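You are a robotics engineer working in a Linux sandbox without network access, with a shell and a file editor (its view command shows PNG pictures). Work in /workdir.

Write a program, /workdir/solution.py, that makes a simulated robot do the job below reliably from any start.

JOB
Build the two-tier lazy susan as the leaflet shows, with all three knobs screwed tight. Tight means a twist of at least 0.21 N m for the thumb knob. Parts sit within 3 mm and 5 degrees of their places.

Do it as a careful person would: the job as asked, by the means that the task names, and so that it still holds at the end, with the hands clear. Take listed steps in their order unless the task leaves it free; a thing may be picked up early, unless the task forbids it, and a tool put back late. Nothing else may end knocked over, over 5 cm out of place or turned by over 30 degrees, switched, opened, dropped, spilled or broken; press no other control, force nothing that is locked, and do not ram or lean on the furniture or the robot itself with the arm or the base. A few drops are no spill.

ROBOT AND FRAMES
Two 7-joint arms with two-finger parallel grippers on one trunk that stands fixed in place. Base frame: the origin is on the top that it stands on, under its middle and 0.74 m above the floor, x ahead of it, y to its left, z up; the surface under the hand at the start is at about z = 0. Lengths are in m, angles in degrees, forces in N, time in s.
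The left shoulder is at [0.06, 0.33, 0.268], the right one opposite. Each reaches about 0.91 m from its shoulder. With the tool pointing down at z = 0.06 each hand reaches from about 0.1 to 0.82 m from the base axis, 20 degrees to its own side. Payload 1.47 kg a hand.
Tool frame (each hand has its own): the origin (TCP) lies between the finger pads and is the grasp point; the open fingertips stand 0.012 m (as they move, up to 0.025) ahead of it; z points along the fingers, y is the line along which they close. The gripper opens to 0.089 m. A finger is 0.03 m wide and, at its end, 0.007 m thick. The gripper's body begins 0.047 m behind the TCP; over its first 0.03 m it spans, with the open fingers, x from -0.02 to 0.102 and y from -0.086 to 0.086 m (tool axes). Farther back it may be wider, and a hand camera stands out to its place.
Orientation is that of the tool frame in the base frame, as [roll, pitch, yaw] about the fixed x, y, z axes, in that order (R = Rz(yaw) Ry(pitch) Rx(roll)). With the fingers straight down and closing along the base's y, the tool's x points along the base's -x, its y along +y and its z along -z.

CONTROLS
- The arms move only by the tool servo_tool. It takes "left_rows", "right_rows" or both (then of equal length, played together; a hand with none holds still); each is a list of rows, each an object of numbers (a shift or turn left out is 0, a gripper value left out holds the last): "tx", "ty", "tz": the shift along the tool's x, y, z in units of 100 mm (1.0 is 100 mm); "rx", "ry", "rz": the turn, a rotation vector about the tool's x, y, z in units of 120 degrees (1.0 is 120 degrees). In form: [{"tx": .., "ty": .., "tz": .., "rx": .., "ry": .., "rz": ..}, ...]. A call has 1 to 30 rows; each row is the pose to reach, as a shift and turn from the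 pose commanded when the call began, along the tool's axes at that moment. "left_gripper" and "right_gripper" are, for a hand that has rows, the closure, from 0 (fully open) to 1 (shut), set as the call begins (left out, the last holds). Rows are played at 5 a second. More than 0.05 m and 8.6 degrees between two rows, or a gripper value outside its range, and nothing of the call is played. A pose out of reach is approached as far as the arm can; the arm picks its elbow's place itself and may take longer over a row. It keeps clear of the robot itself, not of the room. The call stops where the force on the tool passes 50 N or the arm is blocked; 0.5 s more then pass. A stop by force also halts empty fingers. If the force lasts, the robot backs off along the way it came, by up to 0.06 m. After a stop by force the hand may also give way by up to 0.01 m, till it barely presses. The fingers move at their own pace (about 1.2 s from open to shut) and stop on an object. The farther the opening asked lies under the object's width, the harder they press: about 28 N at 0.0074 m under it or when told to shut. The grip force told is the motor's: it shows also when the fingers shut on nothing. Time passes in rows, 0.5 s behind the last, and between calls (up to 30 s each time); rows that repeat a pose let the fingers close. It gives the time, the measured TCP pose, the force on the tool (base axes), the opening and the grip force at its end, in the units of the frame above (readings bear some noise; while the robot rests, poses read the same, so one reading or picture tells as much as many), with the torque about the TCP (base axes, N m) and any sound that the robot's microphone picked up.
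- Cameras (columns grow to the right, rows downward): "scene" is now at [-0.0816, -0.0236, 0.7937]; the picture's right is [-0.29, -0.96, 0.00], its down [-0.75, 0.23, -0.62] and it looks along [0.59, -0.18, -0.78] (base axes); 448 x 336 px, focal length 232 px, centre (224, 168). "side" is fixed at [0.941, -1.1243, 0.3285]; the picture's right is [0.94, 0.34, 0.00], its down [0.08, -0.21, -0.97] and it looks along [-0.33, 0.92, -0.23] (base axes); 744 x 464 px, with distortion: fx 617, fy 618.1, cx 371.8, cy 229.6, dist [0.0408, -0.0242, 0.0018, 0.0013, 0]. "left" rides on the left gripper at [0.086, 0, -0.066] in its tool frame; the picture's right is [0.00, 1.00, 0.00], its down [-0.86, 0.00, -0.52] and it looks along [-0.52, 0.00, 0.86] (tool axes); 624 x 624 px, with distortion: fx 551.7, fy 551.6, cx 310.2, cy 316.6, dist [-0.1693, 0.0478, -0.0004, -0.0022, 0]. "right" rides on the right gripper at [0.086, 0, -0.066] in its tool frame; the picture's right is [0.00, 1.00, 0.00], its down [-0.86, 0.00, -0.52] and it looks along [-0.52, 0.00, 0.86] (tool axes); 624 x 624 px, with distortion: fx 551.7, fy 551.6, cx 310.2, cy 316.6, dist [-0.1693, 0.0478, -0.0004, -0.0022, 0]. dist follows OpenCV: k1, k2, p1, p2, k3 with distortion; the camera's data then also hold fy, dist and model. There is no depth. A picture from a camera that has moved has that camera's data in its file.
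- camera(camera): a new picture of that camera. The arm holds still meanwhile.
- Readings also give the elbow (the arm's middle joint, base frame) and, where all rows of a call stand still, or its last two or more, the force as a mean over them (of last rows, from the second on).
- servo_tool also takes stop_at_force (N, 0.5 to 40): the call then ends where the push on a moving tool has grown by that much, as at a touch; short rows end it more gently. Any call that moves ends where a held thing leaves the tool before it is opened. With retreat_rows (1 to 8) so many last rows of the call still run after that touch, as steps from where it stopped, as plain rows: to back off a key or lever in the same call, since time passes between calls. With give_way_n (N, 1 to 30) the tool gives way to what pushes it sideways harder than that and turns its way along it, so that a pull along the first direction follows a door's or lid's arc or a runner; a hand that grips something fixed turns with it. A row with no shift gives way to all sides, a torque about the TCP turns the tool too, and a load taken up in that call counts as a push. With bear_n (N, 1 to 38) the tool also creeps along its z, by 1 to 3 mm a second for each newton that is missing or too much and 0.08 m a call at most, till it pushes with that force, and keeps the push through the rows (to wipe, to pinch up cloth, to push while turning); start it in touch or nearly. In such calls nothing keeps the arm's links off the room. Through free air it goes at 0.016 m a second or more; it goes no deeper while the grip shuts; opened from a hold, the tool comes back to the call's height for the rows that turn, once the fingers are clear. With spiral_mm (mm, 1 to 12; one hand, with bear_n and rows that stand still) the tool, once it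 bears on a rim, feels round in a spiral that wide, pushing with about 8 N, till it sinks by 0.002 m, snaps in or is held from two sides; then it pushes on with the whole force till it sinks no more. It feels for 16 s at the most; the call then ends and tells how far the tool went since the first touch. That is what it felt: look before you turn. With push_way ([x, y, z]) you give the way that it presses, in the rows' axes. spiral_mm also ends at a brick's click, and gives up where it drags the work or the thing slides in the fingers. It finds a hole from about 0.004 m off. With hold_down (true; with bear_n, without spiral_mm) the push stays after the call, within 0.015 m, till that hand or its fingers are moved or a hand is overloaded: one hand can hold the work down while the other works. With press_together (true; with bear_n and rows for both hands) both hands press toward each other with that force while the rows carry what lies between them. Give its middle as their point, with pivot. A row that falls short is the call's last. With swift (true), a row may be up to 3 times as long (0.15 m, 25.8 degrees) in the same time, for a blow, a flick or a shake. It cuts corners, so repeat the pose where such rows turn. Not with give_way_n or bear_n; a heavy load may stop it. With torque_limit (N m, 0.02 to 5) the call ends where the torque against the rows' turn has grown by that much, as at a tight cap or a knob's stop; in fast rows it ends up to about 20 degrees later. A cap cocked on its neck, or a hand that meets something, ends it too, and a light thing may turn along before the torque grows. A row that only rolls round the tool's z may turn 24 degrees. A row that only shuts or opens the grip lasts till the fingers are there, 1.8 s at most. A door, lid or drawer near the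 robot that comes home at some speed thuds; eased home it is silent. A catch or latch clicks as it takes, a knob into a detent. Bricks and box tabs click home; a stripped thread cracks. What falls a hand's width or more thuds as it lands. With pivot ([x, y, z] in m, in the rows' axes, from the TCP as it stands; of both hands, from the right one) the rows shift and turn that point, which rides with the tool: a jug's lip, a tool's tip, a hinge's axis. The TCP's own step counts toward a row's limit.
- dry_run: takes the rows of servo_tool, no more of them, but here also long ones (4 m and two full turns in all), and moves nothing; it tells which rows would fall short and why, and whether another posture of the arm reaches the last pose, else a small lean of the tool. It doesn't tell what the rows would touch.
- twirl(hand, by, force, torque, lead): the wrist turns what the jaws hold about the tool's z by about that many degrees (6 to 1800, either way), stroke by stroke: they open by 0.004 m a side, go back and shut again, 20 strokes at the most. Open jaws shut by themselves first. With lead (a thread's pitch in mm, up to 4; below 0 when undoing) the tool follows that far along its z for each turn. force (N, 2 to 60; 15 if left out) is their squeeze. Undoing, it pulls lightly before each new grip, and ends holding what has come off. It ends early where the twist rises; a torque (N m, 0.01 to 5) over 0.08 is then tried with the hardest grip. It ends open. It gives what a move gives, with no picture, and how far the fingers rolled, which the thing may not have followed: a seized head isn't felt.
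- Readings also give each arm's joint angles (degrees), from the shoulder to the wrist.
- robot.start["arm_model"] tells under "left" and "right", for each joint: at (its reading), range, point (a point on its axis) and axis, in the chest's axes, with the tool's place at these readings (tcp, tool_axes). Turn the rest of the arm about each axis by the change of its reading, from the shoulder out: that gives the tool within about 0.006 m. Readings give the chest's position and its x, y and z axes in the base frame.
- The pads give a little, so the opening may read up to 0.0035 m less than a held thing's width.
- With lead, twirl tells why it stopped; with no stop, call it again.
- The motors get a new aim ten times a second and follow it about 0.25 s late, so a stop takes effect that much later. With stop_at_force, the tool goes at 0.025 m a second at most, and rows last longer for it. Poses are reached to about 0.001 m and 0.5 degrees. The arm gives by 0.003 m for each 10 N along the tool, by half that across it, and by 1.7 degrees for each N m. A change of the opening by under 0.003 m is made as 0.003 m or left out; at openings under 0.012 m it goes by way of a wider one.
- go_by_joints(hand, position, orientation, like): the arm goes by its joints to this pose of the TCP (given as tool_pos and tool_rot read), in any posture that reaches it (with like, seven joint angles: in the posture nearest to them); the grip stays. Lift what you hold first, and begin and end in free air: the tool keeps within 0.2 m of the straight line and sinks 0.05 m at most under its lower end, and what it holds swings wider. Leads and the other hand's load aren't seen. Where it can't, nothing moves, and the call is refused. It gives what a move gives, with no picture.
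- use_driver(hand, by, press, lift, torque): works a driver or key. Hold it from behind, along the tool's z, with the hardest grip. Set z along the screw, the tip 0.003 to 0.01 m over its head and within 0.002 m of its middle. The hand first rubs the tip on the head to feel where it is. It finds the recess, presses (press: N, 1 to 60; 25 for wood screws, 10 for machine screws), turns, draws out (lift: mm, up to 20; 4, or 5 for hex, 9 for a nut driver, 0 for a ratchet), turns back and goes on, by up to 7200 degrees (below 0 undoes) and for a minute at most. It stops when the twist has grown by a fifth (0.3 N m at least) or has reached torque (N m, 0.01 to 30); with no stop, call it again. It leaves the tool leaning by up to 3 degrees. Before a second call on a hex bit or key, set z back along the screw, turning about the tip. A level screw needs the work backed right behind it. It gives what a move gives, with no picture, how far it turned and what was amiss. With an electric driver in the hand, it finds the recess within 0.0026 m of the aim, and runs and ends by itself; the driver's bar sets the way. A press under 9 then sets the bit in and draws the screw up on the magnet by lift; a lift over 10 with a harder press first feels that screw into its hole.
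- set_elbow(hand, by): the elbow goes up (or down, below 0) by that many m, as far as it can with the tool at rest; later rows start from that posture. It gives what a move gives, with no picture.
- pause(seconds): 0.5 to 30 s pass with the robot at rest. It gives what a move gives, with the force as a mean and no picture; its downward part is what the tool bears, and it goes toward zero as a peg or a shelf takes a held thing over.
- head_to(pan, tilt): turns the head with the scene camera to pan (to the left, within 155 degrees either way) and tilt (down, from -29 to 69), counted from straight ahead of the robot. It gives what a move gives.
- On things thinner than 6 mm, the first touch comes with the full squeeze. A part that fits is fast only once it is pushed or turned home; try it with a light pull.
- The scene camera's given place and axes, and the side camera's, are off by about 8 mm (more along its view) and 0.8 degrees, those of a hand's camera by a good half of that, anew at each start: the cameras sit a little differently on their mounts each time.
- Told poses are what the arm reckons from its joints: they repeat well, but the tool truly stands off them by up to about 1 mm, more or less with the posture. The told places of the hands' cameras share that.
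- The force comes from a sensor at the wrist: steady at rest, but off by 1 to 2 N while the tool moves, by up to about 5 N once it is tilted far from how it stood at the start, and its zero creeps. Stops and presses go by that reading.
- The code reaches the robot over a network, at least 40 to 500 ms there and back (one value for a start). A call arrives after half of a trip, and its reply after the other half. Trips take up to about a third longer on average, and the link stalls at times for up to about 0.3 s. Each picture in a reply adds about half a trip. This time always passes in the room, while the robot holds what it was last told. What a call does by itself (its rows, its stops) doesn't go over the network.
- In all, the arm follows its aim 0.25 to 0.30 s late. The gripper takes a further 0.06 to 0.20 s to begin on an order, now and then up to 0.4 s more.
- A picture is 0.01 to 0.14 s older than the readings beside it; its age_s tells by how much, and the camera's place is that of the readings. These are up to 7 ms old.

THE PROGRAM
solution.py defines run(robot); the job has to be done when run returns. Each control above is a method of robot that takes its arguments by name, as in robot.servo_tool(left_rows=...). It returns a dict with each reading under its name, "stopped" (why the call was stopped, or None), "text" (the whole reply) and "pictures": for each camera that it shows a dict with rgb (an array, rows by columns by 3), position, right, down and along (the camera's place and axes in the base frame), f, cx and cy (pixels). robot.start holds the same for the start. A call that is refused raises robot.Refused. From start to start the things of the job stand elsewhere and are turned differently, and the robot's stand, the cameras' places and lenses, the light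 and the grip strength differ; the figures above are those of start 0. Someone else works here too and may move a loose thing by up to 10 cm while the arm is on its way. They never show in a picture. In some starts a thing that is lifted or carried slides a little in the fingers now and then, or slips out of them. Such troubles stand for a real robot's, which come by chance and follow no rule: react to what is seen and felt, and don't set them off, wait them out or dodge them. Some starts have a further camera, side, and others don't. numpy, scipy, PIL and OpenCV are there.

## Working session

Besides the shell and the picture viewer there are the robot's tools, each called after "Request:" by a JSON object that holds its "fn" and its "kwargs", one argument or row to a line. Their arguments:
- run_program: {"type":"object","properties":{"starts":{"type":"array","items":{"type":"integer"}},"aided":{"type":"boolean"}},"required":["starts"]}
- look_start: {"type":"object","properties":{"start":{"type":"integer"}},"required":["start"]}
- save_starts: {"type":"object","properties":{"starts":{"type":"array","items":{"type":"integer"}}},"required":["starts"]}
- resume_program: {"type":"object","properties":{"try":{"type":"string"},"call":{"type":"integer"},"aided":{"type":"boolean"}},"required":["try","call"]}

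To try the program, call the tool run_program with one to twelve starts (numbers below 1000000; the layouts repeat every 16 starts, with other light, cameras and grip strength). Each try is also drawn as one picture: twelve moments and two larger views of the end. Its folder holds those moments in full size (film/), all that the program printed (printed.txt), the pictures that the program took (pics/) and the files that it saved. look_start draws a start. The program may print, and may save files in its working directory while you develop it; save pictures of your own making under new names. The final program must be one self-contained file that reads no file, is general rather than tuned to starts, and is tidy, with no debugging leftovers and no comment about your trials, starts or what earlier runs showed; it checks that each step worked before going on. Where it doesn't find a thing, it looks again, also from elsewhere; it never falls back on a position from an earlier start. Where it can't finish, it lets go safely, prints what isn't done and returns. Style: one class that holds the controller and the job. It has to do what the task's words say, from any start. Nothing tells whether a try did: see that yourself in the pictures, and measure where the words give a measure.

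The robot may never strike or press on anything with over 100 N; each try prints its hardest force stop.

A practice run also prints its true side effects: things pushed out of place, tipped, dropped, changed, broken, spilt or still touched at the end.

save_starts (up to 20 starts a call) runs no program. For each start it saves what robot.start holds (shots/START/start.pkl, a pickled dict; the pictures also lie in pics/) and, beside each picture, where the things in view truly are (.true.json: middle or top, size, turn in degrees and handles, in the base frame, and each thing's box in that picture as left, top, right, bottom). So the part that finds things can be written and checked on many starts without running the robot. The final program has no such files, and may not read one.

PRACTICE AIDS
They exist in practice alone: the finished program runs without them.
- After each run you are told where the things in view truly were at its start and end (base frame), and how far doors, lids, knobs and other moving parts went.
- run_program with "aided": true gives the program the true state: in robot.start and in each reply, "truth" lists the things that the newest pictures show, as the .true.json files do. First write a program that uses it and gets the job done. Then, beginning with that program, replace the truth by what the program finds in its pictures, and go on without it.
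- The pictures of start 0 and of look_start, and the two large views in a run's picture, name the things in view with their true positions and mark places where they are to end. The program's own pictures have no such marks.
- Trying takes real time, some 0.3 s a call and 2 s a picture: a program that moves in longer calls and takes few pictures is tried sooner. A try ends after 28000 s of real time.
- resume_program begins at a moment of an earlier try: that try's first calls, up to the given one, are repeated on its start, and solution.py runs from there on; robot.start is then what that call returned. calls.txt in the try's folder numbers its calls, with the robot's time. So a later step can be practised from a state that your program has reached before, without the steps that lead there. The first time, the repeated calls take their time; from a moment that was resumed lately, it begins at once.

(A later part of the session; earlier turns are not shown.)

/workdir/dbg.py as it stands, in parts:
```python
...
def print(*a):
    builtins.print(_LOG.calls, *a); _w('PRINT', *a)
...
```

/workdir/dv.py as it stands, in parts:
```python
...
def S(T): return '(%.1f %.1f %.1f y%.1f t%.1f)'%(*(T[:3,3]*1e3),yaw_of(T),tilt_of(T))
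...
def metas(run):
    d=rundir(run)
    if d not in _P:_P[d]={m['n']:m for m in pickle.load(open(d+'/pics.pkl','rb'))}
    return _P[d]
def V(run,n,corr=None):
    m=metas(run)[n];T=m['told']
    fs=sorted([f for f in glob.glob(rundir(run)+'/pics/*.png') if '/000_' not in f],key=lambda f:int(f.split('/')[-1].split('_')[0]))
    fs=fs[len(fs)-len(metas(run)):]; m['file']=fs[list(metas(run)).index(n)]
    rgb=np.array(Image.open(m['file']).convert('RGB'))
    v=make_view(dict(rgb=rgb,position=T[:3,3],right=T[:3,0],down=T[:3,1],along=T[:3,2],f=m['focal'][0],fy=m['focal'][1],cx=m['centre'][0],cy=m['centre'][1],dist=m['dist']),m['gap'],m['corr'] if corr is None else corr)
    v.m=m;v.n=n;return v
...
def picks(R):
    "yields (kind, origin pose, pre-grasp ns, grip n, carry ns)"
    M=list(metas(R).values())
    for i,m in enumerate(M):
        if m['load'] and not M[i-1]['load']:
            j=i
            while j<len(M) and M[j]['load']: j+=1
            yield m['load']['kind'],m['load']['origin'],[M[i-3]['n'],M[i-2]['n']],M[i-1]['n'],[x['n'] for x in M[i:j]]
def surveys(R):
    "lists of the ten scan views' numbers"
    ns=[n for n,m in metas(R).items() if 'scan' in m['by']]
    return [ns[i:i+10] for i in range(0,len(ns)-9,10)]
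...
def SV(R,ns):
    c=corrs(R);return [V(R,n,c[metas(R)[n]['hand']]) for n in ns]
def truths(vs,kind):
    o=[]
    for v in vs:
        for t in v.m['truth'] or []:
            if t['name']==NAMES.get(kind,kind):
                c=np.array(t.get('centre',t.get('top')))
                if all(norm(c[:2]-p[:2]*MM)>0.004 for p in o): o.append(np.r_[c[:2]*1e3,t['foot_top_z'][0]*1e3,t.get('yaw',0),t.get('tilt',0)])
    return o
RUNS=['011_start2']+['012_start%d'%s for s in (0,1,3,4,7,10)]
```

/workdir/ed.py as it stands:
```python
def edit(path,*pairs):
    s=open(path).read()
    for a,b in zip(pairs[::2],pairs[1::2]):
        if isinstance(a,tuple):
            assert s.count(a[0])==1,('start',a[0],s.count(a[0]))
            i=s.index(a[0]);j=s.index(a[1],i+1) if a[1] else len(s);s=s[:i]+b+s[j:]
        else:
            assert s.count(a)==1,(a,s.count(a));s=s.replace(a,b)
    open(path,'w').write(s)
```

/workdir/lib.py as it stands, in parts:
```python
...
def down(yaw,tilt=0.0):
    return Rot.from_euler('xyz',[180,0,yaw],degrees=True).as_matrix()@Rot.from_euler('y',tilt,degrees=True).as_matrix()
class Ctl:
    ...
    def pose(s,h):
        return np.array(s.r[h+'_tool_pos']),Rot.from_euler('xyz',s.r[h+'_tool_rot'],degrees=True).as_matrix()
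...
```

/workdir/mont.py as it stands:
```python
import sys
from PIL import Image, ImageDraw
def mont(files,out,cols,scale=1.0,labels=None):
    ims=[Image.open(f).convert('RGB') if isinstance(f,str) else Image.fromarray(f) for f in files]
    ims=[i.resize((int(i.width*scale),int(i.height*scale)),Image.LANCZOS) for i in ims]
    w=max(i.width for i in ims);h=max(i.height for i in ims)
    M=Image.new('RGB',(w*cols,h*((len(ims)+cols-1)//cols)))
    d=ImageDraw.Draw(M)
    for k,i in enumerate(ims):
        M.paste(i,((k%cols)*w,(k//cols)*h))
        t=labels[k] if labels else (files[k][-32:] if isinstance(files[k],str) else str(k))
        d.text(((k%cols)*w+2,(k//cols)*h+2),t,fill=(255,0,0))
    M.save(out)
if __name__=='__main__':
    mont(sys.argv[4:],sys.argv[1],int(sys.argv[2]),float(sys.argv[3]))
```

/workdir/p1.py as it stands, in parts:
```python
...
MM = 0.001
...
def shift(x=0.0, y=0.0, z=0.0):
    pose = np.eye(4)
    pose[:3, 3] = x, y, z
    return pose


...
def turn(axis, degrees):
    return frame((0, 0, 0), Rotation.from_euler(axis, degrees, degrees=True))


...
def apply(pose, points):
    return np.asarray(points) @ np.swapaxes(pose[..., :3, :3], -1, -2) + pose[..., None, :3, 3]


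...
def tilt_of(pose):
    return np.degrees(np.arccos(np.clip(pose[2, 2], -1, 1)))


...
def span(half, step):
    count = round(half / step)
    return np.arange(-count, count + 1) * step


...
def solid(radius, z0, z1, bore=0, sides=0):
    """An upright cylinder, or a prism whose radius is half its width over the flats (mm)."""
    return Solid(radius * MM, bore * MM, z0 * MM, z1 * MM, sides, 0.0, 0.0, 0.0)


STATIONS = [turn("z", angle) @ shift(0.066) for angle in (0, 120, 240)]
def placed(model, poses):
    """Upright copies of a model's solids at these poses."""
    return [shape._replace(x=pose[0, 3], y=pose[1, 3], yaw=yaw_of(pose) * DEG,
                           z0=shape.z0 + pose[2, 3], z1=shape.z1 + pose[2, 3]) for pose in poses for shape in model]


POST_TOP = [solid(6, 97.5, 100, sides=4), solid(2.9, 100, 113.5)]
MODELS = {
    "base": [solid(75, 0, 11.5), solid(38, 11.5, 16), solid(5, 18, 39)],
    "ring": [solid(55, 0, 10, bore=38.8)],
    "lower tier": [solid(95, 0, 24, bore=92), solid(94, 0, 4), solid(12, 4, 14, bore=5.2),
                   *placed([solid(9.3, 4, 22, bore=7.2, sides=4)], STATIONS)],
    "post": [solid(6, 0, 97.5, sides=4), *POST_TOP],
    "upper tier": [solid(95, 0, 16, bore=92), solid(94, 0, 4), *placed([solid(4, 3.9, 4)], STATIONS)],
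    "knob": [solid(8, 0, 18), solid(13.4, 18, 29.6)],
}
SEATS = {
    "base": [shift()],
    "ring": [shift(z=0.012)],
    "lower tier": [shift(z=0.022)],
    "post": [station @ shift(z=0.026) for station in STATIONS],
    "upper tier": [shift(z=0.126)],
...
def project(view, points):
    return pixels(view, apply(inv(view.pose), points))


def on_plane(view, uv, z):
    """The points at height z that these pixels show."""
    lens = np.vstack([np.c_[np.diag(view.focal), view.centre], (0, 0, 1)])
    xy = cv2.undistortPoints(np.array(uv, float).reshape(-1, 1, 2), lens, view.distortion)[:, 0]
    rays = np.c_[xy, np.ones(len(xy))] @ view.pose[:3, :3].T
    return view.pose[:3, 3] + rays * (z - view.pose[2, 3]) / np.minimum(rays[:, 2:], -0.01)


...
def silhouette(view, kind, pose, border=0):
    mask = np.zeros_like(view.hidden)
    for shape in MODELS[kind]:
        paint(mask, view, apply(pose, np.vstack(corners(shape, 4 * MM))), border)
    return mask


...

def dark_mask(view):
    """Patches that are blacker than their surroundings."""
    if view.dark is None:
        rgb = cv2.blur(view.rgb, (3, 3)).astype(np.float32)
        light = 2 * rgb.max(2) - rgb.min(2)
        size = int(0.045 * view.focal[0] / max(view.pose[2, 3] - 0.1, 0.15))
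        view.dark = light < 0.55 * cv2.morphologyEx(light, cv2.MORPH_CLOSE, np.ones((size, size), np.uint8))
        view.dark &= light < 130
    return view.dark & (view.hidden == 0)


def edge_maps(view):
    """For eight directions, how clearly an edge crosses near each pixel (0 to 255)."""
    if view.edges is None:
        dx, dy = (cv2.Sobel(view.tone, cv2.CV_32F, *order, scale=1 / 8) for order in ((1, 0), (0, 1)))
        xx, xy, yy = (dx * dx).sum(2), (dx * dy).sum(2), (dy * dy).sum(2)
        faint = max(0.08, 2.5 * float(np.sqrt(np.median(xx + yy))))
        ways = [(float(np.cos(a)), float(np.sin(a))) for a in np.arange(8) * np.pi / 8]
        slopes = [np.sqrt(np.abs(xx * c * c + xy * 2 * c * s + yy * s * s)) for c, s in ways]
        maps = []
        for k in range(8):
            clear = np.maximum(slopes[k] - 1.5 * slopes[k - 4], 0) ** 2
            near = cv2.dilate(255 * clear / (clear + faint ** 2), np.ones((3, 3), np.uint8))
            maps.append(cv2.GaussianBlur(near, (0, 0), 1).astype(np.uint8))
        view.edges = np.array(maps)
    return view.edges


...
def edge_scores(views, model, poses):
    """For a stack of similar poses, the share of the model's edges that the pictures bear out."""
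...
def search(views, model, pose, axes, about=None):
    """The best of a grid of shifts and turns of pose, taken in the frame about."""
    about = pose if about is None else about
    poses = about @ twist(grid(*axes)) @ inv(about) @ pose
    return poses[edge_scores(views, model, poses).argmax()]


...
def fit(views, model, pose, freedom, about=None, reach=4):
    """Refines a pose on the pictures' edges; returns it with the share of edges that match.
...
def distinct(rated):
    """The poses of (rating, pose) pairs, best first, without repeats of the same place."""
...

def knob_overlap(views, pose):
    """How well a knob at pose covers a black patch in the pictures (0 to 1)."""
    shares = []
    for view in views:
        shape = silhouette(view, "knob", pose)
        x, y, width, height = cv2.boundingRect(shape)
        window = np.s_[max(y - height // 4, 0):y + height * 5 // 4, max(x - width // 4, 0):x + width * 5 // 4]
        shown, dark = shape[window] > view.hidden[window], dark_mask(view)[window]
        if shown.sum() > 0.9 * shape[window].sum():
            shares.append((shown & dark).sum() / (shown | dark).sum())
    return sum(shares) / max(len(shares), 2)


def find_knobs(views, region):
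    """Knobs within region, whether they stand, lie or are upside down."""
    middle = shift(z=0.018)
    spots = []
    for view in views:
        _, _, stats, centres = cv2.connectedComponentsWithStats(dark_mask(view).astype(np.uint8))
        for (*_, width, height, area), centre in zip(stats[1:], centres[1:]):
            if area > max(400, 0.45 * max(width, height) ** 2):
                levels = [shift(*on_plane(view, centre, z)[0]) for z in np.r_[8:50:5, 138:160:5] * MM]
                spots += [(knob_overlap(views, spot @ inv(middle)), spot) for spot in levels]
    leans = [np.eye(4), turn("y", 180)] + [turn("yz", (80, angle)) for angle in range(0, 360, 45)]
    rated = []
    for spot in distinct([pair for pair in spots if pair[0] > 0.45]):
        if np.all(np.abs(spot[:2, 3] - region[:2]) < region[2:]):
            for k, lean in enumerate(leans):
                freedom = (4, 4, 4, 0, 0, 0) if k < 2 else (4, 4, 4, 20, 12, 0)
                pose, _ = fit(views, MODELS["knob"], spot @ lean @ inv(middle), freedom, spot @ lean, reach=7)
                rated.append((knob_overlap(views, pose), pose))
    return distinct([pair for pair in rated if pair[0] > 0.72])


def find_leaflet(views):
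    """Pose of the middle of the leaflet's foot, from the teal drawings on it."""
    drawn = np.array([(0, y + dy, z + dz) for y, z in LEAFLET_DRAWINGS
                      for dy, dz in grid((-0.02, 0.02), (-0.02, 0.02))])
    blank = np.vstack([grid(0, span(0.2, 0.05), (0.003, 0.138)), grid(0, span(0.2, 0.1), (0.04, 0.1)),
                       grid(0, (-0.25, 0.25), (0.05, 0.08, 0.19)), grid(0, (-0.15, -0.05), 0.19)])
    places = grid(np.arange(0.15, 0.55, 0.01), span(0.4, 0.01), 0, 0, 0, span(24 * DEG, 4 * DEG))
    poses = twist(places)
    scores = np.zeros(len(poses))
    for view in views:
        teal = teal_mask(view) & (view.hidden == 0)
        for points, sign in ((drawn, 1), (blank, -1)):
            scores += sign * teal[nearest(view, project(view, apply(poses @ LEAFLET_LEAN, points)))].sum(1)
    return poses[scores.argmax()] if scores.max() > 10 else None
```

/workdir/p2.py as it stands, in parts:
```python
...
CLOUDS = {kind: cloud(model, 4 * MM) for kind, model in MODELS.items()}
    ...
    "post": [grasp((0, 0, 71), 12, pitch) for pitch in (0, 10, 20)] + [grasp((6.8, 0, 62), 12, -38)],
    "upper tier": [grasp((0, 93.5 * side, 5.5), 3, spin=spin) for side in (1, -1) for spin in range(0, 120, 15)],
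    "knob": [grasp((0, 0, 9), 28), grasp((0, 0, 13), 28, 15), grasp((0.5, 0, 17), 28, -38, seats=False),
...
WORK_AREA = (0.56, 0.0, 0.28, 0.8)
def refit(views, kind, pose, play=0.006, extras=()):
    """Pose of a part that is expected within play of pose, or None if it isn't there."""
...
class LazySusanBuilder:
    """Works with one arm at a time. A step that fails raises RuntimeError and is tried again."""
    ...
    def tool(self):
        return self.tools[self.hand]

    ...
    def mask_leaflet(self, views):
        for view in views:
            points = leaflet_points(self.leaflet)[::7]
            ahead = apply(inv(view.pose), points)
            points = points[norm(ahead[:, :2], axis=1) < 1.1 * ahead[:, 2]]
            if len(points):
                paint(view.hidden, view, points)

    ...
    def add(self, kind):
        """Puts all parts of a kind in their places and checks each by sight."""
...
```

View /workdir/v/a.png

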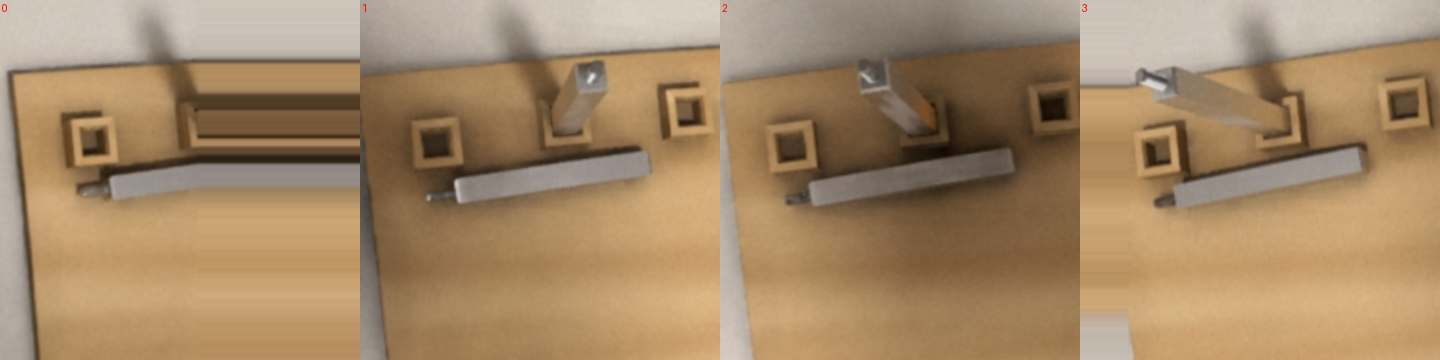

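```bash
cd /workdir && cp p1.py p1_old.py && cp p2.py p2_old.py && cat > e.py <<'E'
from ed import edit
edit('p1.py',
'POST_TOP = [solid(6, 97.5, 100, sides=4), solid(2.9, 100, 113.5)]','POST_TOP = [solid(5.7, 98, 100, sides=4), solid(2.9, 100, 113.3)]',
'solid(55, 0, 10, bore=38.8)','solid(55, 1.5, 8.8, bore=38.9)',
'solid(6, 0, 97.5, sides=4)','solid(6, 0, 98, sides=4)',
'[solid(95, 0, 16, bore=92), solid(94, 0, 4), *placed([solid(4, 3.9, 4)], STATIONS)]','[solid(95, 0, 15.4, bore=92), solid(94, 0, 3.7), *placed([solid(4, 3.6, 3.7)], STATIONS)]',
'[solid(8, 0, 18), solid(13.4, 18, 29.6)]','[solid(7.9, 0, 16.7), solid(13.3, 16.7, 29.4)]',
('def dark_mask','def edge_maps'),'''def dark_mask(view):
    """Patches that are blacker than their surroundings and not merely teal in shadow."""
    if view.dark is None:
        rgb = cv2.blur(view.rgb, (3, 3)).astype(np.float32)
        greenish = rgb[..., 1] - rgb[..., 0]
        light = rgb.max(2) + 2 * np.maximum(greenish, 0)
        size = int(0.045 * view.focal[0] / max(view.pose[2, 3] - 0.1, 0.15))
        view.dark = light < 0.6 * cv2.morphologyEx(light, cv2.MORPH_CLOSE, np.ones((size, size), np.uint8))
        view.dark &= (light < 160) & (greenish < 12)
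    return view.dark & (view.hidden == 0)


''')
E
python3 e.py; cat > t7.py <<'E'
from dv import *
OCT=[solid(7.85,0,16.5),solid(13,16.5,29.3,sides=8)]
def stats(vs,pose):
    near=span(5*MM,MM);mid=pose@shift(z=.018)
    f=search(vs,MODELS['knob'],pose,(near,near,span(6*MM,1.5*MM),0,0,0),mid)
    f,q=fit(vs,MODELS['knob'],f,(3,3,3,.3,.3,0),mid,reach=6)
    e=edge_scores(vs,MODELS['knob'],f[None])[0]
    eo=max(edge_scores(vs,OCT,(f@turn('z',a))[None])[0] for a in range(0,45,5))
    c=[];d=[]
    for v in vs:
        sh=silhouette(v,'knob',f)>v.hidden;rgb=cv2.blur(v.rgb,(3,3))[sh].astype(int)
        if sh.sum()>100: c.append(np.mean((rgb.max(1)<170)&(rgb[:,1]-rgb[:,0]<14)&(rgb[:,0]-rgb[:,2]<30)));d.append(dark_mask(v)[sh].mean())
    return q,e,eo,min(c,default=0),np.mean(d or [0])
D={k:[] for k in ('seat+','seat-','pick+','pick-')}
for R in RUNS:
    M=list(metas(R).values())
    ins=[m for m in M if 'inspect' in m['by']]
    for a,b in zip(ins[::2],ins[1::2]):
        if a['built']['upper tier']:
            vs=[V(R,a['n']),V(R,b['n'])];T=truths(vs,'knob');U=truths(vs,'upper tier')
            p=refit(vs,'upper tier',a['axis']@SEATS['upper tier'][0],.009)
            if p is None or not U or U[0][4]>2: continue
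            for s in STATIONS:
                k=p@s@shift(z=.007);pres=any(norm(t[:2]-k[:2,3]*1e3)<5 for t in T)
                D['seat+' if pres else 'seat-'].append(stats(vs,k))
    for kind,o,pre,g,c in picks(R):
        if kind=='knob':
            for ns in (pre[:1],pre[1:]):
                vs=[V(R,n) for n in ns];D['pick+'].append(stats(vs,o));D['pick-'].append(stats(vs,shift(-.02,.015)@o))
for k,v in D.items():
    v=np.array(v);print(k,len(v),'min',v.min(0),'p10',np.percentile(v,10,0),'p90',np.percentile(v,90,0),'max',v.max(0))
E
time python3 t7.py
```

```text
seat+ 129 min [0.56 0.67 0.63 0.79 0.77] p10 [0.6  0.71 0.69 0.87 0.83] p90 [0.69 0.78 0.76 0.97 0.96] max [0.72 0.8  0.78 0.98 0.98]
seat- 96 min [0. 0. 0. 0. 0.] p10 [0.16 0.14 0.15 0.03 0.02] p90 [0.47 0.6  0.56 0.9  0.9 ] max [0.67 0.78 0.75 0.98 0.97]
pick+ 66 min [0.51 0.51 0.52 0.88 0.42] p10 [0.55 0.57 0.57 0.9  0.94] p90 [0.68 0.71 0.7  1.   0.99] max [0.72 0.74 0.71 1.   1.  ]
pick- 66 min [0.08 0.07 0.08 0.   0.  ] p10 [0.13 0.09 0.12 0.01 0.01] p90 [0.26 0.21 0.23 0.88 0.45] max [0.3  0.29 0.33 1.   0.65]
real	0m36.882s
user	0m35.746s
sys	0m0.732s
```

```bash
cd /workdir && sed -i "s/                D\['seat+' if pres else 'seat-'\].append(stats(vs,k))/                st=stats(vs,k);D['seat+' if pres else 'seat-'].append(st)\n                if not pres and st[1]>.35: print(R,a['n'],np.array(st),S(k),min(T,key=lambda t:norm(t[:2]-k[:2,3]*1e3)) if T else None)/" t7.py && python3 t7.py | head -24
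```

```text
012_start1 457 [0.33 0.57 0.5  0.32 0.32] (503.1 182.6 135.1 y-106.7 t0.2) [488. 187. 136. -79.   1.]
012_start1 573 [0.52 0.63 0.62 0.98 0.97] (587.9 244.7 134.5 y-1.1 t0.4) [587. 254. 136.  -1.   0.]
012_start1 573 [0.37 0.41 0.4  0.86 0.86] (490.0 303.7 135.0 y118.9 t0.4) [481. 300. 136. -55.   1.]
012_start1 573 [0.32 0.43 0.39 0.69 0.75] (487.8 189.4 135.4 y-121.1 t0.4) [496. 185. 136. -84.   0.]
012_start1 633 [0.42 0.53 0.5  0.89 0.91] (587.6 245.0 134.9 y-0.8 t0.1) [587. 254. 136.  -1.   0.]
012_start1 633 [0.6  0.76 0.74 0.93 0.93] (489.4 303.5 135.1 y119.2 t0.1) [481. 300. 136. -55.   1.]
012_start1 633 [0.35 0.45 0.43 0.73 0.78] (487.8 189.2 134.9 y-120.8 t0.1) [496. 185. 136. -84.   0.]
012_start3 485 [0.64 0.78 0.75 0.91 0.88] (417.2 -33.5 134.4 y156.8 t0.4) [ 419.  -28.  136. -143.    0.]
012_start7 697 [0.62 0.78 0.74 0.98 0.97] (478.0 -31.2 135.8 y14.0 t0.5) [479. -25. 136. 148.   1.]
012_start7 697 [0.64 0.74 0.72 0.98 0.97] (395.7 -110.6 134.8 y-106.0 t0.5) [ 403. -110.  136. -170.    0.]
012_start7 702 [0.64 0.78 0.73 0.97 0.97] (478.4 -31.3 135.5 y13.8 t0.4) [479. -25. 136. 148.   1.]
012_start7 702 [0.65 0.74 0.73 0.97 0.96] (395.9 -110.3 134.9 y-106.2 t0.4) [ 403. -110.  136. -170.    0.]
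012_start7 762 [0.66 0.74 0.72 0.96 0.96] (397.5 -110.9 135.0 y-104.6 t0.5) [ 403. -110.  136. -170.    0.]
012_start7 822 [0.67 0.72 0.72 0.97 0.97] (397.6 -110.7 134.9 y-104.7 t0.2) [ 403. -110.  136. -170.    0.]
012_start7 882 [0.64 0.74 0.72 0.97 0.97] (397.6 -110.8 135.0 y-104.6 t0.3) [ 403. -110.  136. -170.    0.]
seat+ 129 min [0.56 0.67 0.63 0.79 0.77] p10 [0.6  0.71 0.69 0.87 0.83] p90 [0.69 0.78 0.76 0.97 0.96] max [0.72 0.8  0.78 0.98 0.98]
seat- 96 min [0. 0. 0. 0. 0.] p10 [0.16 0.14 0.15 0.03 0.02] p90 [0.47 0.6  0.56 0.9  0.9 ] max [0.67 0.78 0.75 0.98 0.97]
pick+ 66 min [0.51 0.51 0.52 0.88 0.42] p10 [0.55 0.57 0.57 0.9  0.94] p90 [0.68 0.71 0.7  1.   0.99] max [0.72 0.74 0.71 1.   1.  ]
pick- 66 min [0.08 0.07 0.08 0.   0.  ] p10 [0.13 0.09 0.12 0.01 0.01] p90 [0.26 0.21 0.23 0.88 0.45] max [0.3  0.29 0.33 1.   0.65]
```

```bash
cd /workdir
cat > t8.py <<'E'
from dv import *
import sys
seen=set();bad=[]
for R in RUNS:
    for ns in surveys(R):
        vs=SV(R,ns);T=truths(vs,'knob');key=(R,tuple(sorted(tuple((t[:3]/15).round()) for t in T)),tuple(vs[0].tool[:2,3].round(2)))
        if key in seen: continue
        seen.add(key)
        B=SimpleNamespace(leaflet=vs[-1].m['leaflet']);LazySusanBuilder.mask_leaflet(B,vs)
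        t0=time.time();F=find_knobs(vs,WORK_AREA);out=[]
        used=set()
        for t in T:
            c=[(norm((f@shift(z=.015))[:2,3]*1e3-t[:2]),i) for i,f in enumerate(F)];d,i=min(c,default=(99,0))
            if d>20: out.append('MISS%s'%t.round());bad.append((R,ns[0],t));continue
            used.add(i);z=apply(F[i],CLOUDS['knob'])[:,2].min()*1e3
            if d>4 or abs(z-t[2])>5 or abs(tilt_of(F[i])-t[4])>15: out.append('BAD%s d%.0f z%.0f t%.0f'%(t.round(),d,z,tilt_of(F[i])));bad.append((R,ns[0],t))
        out+=['FALSE#%d%s'%(i,S(f)) for i,f in enumerate(F) if i not in used]
        print(R[4:],ns[0],'%.0fs'%(time.time()-t0),*out,end='\n' if out else ' | ')
pickle.dump(bad,open('bad.pkl','wb'))
E
cat > e.py <<'E'
from ed import edit
edit('p1.py',('def knob_overlap','def find_leaflet'),'''def knob_overlap(views, pose):
    """How well a knob at pose covers a black patch in the two best pictures (0 to 1)."""
    shares = [0, 0]
    for view in views:
        shape = silhouette(view, "knob", pose)
        x, y, width, height = cv2.boundingRect(shape)
        window = np.s_[max(y - height // 4, 0):y + height * 5 // 4, max(x - width // 4, 0):x + width * 5 // 4]
        shown, dark = shape[window] > view.hidden[window], dark_mask(view)[window]
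        if shown.sum() > 0.9 * shape[window].sum():
            shares.append((shown & dark).sum() / (shown | dark).sum())
    return np.mean(sorted(shares)[-2:])


def fit_knob(views, spot):
    """Rating and pose of the knob whose middle is near spot, whether it stands, lies or is upside down."""
    model, near = MODELS["knob"], span(6 * MM, 1.5 * MM)
    rated = []
    for lean in [np.eye(4), turn("y", 180)] + [turn("yz", (90, angle)) for angle in range(0, 360, 30)]:
        pose = search(views, model, spot @ lean @ shift(z=-0.02), (near, near, span(0.016, 2 * MM), 0, 0, 0), spot)
        lying = abs(lean[2, 2]) < 0.5
        pose, quality = fit(views, model, pose, (2, 2, 2, 15 * lying, 3 * lying, 0), pose @ shift(z=0.02), reach=3)
        rated.append((quality + knob_overlap(views, pose), pose))
    return max(rated, key=lambda pair: pair[0])


def find_knobs(views, region):
    spots = []
    for view in views:
        _, _, stats, centres = cv2.connectedComponentsWithStats(dark_mask(view).astype(np.uint8))
        for (*_, width, height, area), centre in zip(stats[1:], centres[1:]):
            if area > max(400, 0.35 * max(width, height) ** 2):
                spots += [shift(*on_plane(view, centre, z)[0]) for z in np.r_[8:50:5, 138:160:5] * MM]
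    spots = [(knob_overlap(views, spot @ shift(z=-0.02)), spot) for spot in spots
             if np.all(np.abs(spot[:2, 3] - region[:2]) < region[2:])]
    fits = [fit_knob(views, spot) for spot in distinct([pair for pair in spots if pair[0] > 0.4])]
    global RAT; RAT = fits
    return distinct([pair for pair in fits if pair[0] > 1.0])


''')
E
python3 e.py; sed -i "s/        print(R\[4:\],ns\[0\],'%.0fs'%(time.time()-t0),/        import p1;print(R[4:],ns[0],' '.join('%.2f'%r for r,_ in p1.RAT),/" t8.py; time python3 t8.py
```

```text
start2 17 1.69 1.70 1.53 0.81 0.73 | start2 199 1.71 1.61 1.50 | start2 320 1.58 1.55 0.89 0.83 0.74 0.80 MISS[464. -66. 136. -35.   0.]
start2 351 1.51 1.62 MISS[464. -66. 136. -35.   0.]
start2 382 1.52 1.50 0.87 0.76 0.86 MISS[464. -66. 136. -35.   0.]
start0 17 1.72 1.49 1.71 0.79 0.69 0.62 0.62 | start0 251 1.60 1.44 0.84 0.73 MISS[717. 217.   9. -18.   0.]
start0 297 1.71 1.58 1.72 | start0 410 1.53 1.52 1.14 BAD[ 522. -238.  123.  -58.   94.] d1 z131 t92
start0 440 1.51 1.58 1.60 0.81 0.75 0.85 BAD[ 522. -238.  123.  -58.   94.] d1 z132 t93
start0 470 1.51 1.55 1.46 0.66 0.68 0.69 0.64 BAD[ 522. -238.  123.  -58.   94.] d1 z131 t92
start0 500 1.52 1.57 1.09 BAD[ 490. -198.  130.  179.  180.] d2 z115 t0 BAD[ 522. -238.  123.  -58.   94.] d1 z131 t93
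start0 530 1.53 1.58 1.62 0.84 0.74 1.02 BAD[ 522. -238.  123.  -58.   94.] d1 z131 t93
start0 560 1.55 1.53 1.49 0.64 0.68 BAD[ 522. -238.  123.  -58.   94.] d1 z130 t92
start1 17 1.57 1.62 1.57 0.76 0.72 0.70 | start1 63 1.34 0.90 0.74 0.70 MISS[703. 527.   9. -18.   0.] MISS[612. 650.   9. -14.   0.]
start1 99 1.62 1.67 1.66 0.96 0.87 0.72 0.61 0.79 | start1 355 1.58 1.54 MISS[466. 211. 136. -75.   0.]
start1 434 1.53 1.03 MISS[698. 532.   9. -18.   0.]
start1 486 1.58 1.61 1.55 | start1 550 1.57 1.01 0.68 1.00 MISS[496. 185. 136. -84.   0.]
start1 580 1.53 1.42 0.62 0.66 0.52 MISS[481. 300. 136. -55.   1.]
start1 610 1.57 1.51 1.54 0.63 | start1 640 1.54 1.03 0.99 MISS[496. 185. 136. -84.   0.]
start3 17 1.76 1.78 1.53 0.75 | start3 245 1.71 1.58 0.78 MISS[662. 393.   9. 149.   0.]
start3 394 1.77 1.51 1.11 0.75 0.73 0.73 BAD[ 419.  -29.  136. -143.    0.] d8 z132 t91
start3 462 1.49 1.46 MISS[ 419.  -28.  136. -143.    0.]
start3 497 1.38 1.45 0.85 0.72 1.01 0.93 0.74 MISS[ 419.  -28.  136. -143.    0.] BAD[534. -23. 136.  74.   0.] d4 z128 t0 FALSE#2(665.9 -213.9 -10.0 y0.0 t0.0)
start3 557 1.47 1.48 1.44 0.74 0.75 0.86 0.74 0.79 | start3 587 1.50 1.45 MISS[ 420.  -28.  136. -143.    0.]
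start4 17 1.49 1.52 1.48 0.77 0.68 0.71 0.68 | start4 76 1.48 1.45 0.99 0.96 0.59 0.87 0.92 0.91 0.83 MISS[ 610.   94.  -11. -173.   71.]
start4 202 1.57 1.48 1.13 1.13 0.83 0.76 0.79 BAD[ 610.   94.  -11. -173.   71.] d2 z13 t90
start4 259 1.42 1.50 1.29 1.01 0.79 0.71 0.77 BAD[ 610.   94.  -11. -173.   71.] d1 z-3 t90 FALSE#3(602.7 90.5 39.1 y-120.3 t90.8)
start4 316 1.46 1.44 1.02 1.09 1.01 0.85 0.82 BAD[ 610.   94.  -11. -173.   71.] d3 z0 t89 FALSE#3(629.0 66.4 141.9 y180.0 t180.0)
start4 346 1.49 1.46 1.21 1.07 0.78 0.83 BAD[ 610.   94.  -11. -173.   71.] d2 z-3 t90 FALSE#3(610.8 87.4 51.3 y180.0 t180.0)
start4 403 1.56 1.39 1.25 0.99 0.81 0.69 0.74 BAD[ 610.   94.  -11. -173.   71.] d2 z-3 t90
start7 17 1.68 1.74 1.62 1.05 0.74 | start7 381 1.57 1.06 MISS[ 358.  -10.  136. -137.    0.] MISS[ 414. -111.  136. -161.    0.] FALSE#1(499.9 294.1 38.1 y57.9 t89.9)
start7 420 1.57 1.63 MISS[ 358.  -10.  136. -137.    0.]
start7 459 1.62 0.77 MISS[ 358.  -10.  136. -137.    0.] MISS[ 414. -111.  136. -161.    0.]
start7 543 1.58 1.60 MISS[ 358.  -10.  136. -137.    0.]
start7 613 1.70 0.75 MISS[ 364.   -2.  136. -147.    0.] MISS[ 403. -110.  136. -169.    0.]
start7 674 1.50 0.81 0.77 0.75 0.82 MISS[ 365.   -2.  136. -147.    0.] MISS[ 403. -110.  136. -170.    0.]
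start7 709 1.57 MISS[ 365.   -2.  136. -147.    0.] MISS[ 403. -110.  136. -170.    0.]
start7 739 1.47 0.78 MISS[ 365.   -2.  136. -147.    0.] MISS[ 403. -110.  136. -170.    0.]
start7 769 1.51 0.85 0.79 0.85 MISS[ 365.   -2.  136. -147.    0.] MISS[ 403. -110.  136. -170.    0.]
start7 799 1.59 MISS[ 365.   -2.  136. -147.    0.] MISS[ 403. -110.  136. -170.    0.]
start7 829 1.49 0.80 MISS[ 365.   -2.  136. -147.    0.] MISS[ 403. -110.  136. -170.    0.]
start7 889 1.58 0.81 MISS[ 365.   -2.  136. -147.    0.] MISS[ 403. -110.  136. -170.    0.]
start10 17 1.67 1.60 1.56 0.82 0.75 0.64 0.63 | start10 206 1.40 1.44 1.55 0.75 1.04 0.93 0.88 0.66 | start10 296 1.64 1.58 1.38 0.80 0.82 0.94 0.77 | start10 351 1.54 1.64 1.38 0.78 0.96 0.84 0.73 | start10 411 1.56 1.62 1.36 0.98 0.77 0.82 0.91 0.80 | start10 441 1.60 1.62 1.37 0.86 0.82 0.72 | start10 471 1.43 1.42 1.53 0.84 1.03 0.91 0.65 | 
real	4m21.120s
user	4m19.277s
sys	0m0.843s
```

```bash
cd /workdir && cat > t9.py <<'E'
from dv import *
ims=[];lab=[]
for R,n0,p in (('012_start0',251,(.717,.217,.03)),('012_start1',63,(.703,.527,.03)),('012_start1',63,(.612,.65,.03)),('012_start3',245,(.662,.393,.03)),('012_start4',259,(.61,.094,.015))):
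    ns=[s for s in surveys(R) if s[0]==n0][0];k=0
    for v in SV(R,ns):
        uv=project(v,np.array([p]))[0]
        if (uv>0).all() and (uv<624).all() and k<3:
            im=v.rgb.copy();cs,_=cv2.findContours(dark_mask(v).astype(np.uint8),cv2.RETR_LIST,cv2.CHAIN_APPROX_NONE);cv2.drawContours(im,cs,-1,(255,0,0),1)
            cs,_=cv2.findContours(v.hidden,cv2.RETR_LIST,cv2.CHAIN_APPROX_NONE);cv2.drawContours(im,cs,-1,(0,0,255),1)
            ims.append(cv2.resize(cv2.getRectSubPix(im,(90,90),tuple(map(float,uv))),None,fx=2,fy=2));lab.append('%s %d %d,%d'%(R[9:],v.n,*uv));k+=1
mont(ims,'v/a.png',7,labels=lab)
E
python3 t9.py
```

```text
(no output)
```

View /workdir/v/a.png

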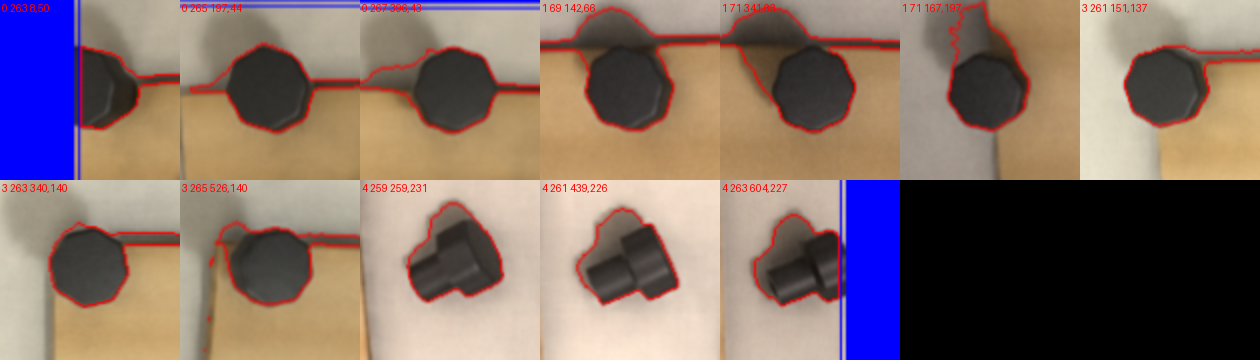

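```bash
cd /workdir && cat > e.py <<'E'
from ed import edit
edit('p1.py',
('def dark_mask','def edge_maps'),'''def round_kernel(size):
    return cv2.getStructuringElement(cv2.MORPH_ELLIPSE, (size, size))


def dark_mask(view):
    """Compact patches that are blacker than their surroundings and not merely teal in shadow."""
    if view.dark is None:
        rgb = cv2.blur(view.rgb, (3, 3)).astype(np.float32)
        greenish = np.maximum(rgb[..., 1] - rgb[..., 0], 0)
        light = rgb.max(2) + 2 * greenish + np.maximum(rgb[..., 0] - rgb[..., 2], 0)
        size = int(0.045 * view.focal[0] / max(view.pose[2, 3] - 0.1, 0.15))
        around = cv2.morphologyEx(light, cv2.MORPH_CLOSE, np.ones((size, size), np.uint8))
        dark = (light < np.minimum(0.57 * around, 160)) & (greenish < 12)
        view.dark = cv2.morphologyEx(dark.astype(np.uint8), cv2.MORPH_OPEN, round_kernel(13))
    return view.dark > view.hidden


''',
'shares.append((shown & dark).sum() / (shown | dark).sum())','shares.append((shown & dark).sum() / (shown.sum() + (dark > shown).sum() / 2))',
'turn("yz", (90, angle))','turn("yz", (82, angle))',
'15 * lying, 3 * lying, 0), pose @ shift(z=0.02), reach=3)','15 * lying, 12 * lying, 0), pose @ shift(z=0.02))',
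'if pair[0] > 1.0])','if pair[0] > 1.25])','if pair[0] > 0.4])]','if pair[0] > 0.5])]')
edit('t8.py',"            if d>20:","            if 133<t[2]<139 and t[4]<3:\n                if d<=20: used.add(i)\n                continue\n            if d>20:",
"' '.join('%.2f'%r for r,_ in p1.RAT)","'%.2f/%.2f'%(min([r for r,_ in p1.RAT if r>1.25],default=9),max([r for r,_ in p1.RAT if r<1.25],default=0))","R[4:]","R[9:]")
E
python3 e.py; time python3 t8.py
```

```text
2 17 1.67/0.89 | 2 199 1.63/0.84 | 2 320 1.58/0.93 | 2 351 1.52/0.00 | 2 382 1.52/0.97 | 0 17 1.58/0.90 | 0 251 1.55/0.79 | 0 297 1.63/0.00 | 0 410 1.52/0.00 MISS[ 490. -198.  130.  179.  180.] BAD[ 522. -238.  123.  -58.   94.] d1 z132 t93
0 440 1.42/0.95 BAD[ 522. -238.  123.  -58.   94.] d1 z132 t93
0 470 1.52/0.78 BAD[ 522. -238.  123.  -58.   94.] d1 z132 t92
0 500 1.53/0.00 MISS[ 490. -198.  130.  179.  180.] BAD[ 522. -238.  123.  -58.   94.] d1 z131 t93
0 530 1.37/0.96 BAD[ 522. -238.  123.  -58.   94.] d1 z132 t93
0 560 1.56/0.79 BAD[ 522. -238.  123.  -58.   94.] d1 z131 t93
1 17 1.63/1.07 | 1 63 1.46/1.02 MISS[612. 650.   9. -14.   0.]
1 99 1.66/1.04 | 1 355 1.62/1.05 | 1 434 1.50/0.94 | 1 486 1.52/0.93 | 1 550 1.59/0.97 | 1 580 1.35/0.89 | 1 610 1.51/0.84 | 1 640 1.54/1.03 | 3 17 1.57/0.94 | 3 245 1.63/0.00 | 3 394 1.48/0.89 | 3 462 1.46/0.00 | 3 497 1.38/0.98 | 3 557 1.48/0.94 | 3 587 1.46/0.00 | 4 17 1.48/0.84 | 4 76 1.51/1.18 MISS[ 610.   94.  -11. -173.   71.]
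4 202 1.44/1.10 BAD[ 610.   94.  -11. -173.   71.] d1 z3 t78
4 259 1.44/1.11 BAD[ 610.   94.  -11. -173.   71.] d1 z2 t77
4 316 1.32/1.13 BAD[ 610.   94.  -11. -173.   71.] d1 z8 t74
4 346 1.43/1.12 BAD[ 610.   94.  -11. -173.   71.] d1 z-1 t71
4 403 1.42/1.05 BAD[ 610.   94.  -11. -173.   71.] d1 z2 t79
7 17 1.67/1.06 BAD[ 667.  363.    0. -107.  180.] d1 z-15 t0
7 381 1.67/1.07 | 7 420 1.67/1.23 BAD[500. 304.   6. 156.  94.] d1 z11 t92
7 459 1.68/1.14 | 7 543 1.59/0.00 | 7 613 1.73/0.00 | 7 674 1.37/1.20 | 7 709 1.48/0.00 | 7 739 1.26/0.00 | 7 769 9.00/1.17 | 7 799 1.51/0.00 | 7 829 1.28/0.00 | 7 889 1.48/0.00 | 10 17 1.57/0.83 | 10 206 1.46/1.09 | 10 296 1.39/0.82 | 10 351 1.43/1.02 | 10 411 1.42/0.83 | 10 441 1.45/1.01 | 10 471 1.46/1.13 | 
real	4m12.473s
user	4m12.028s
sys	0m0.624s
```

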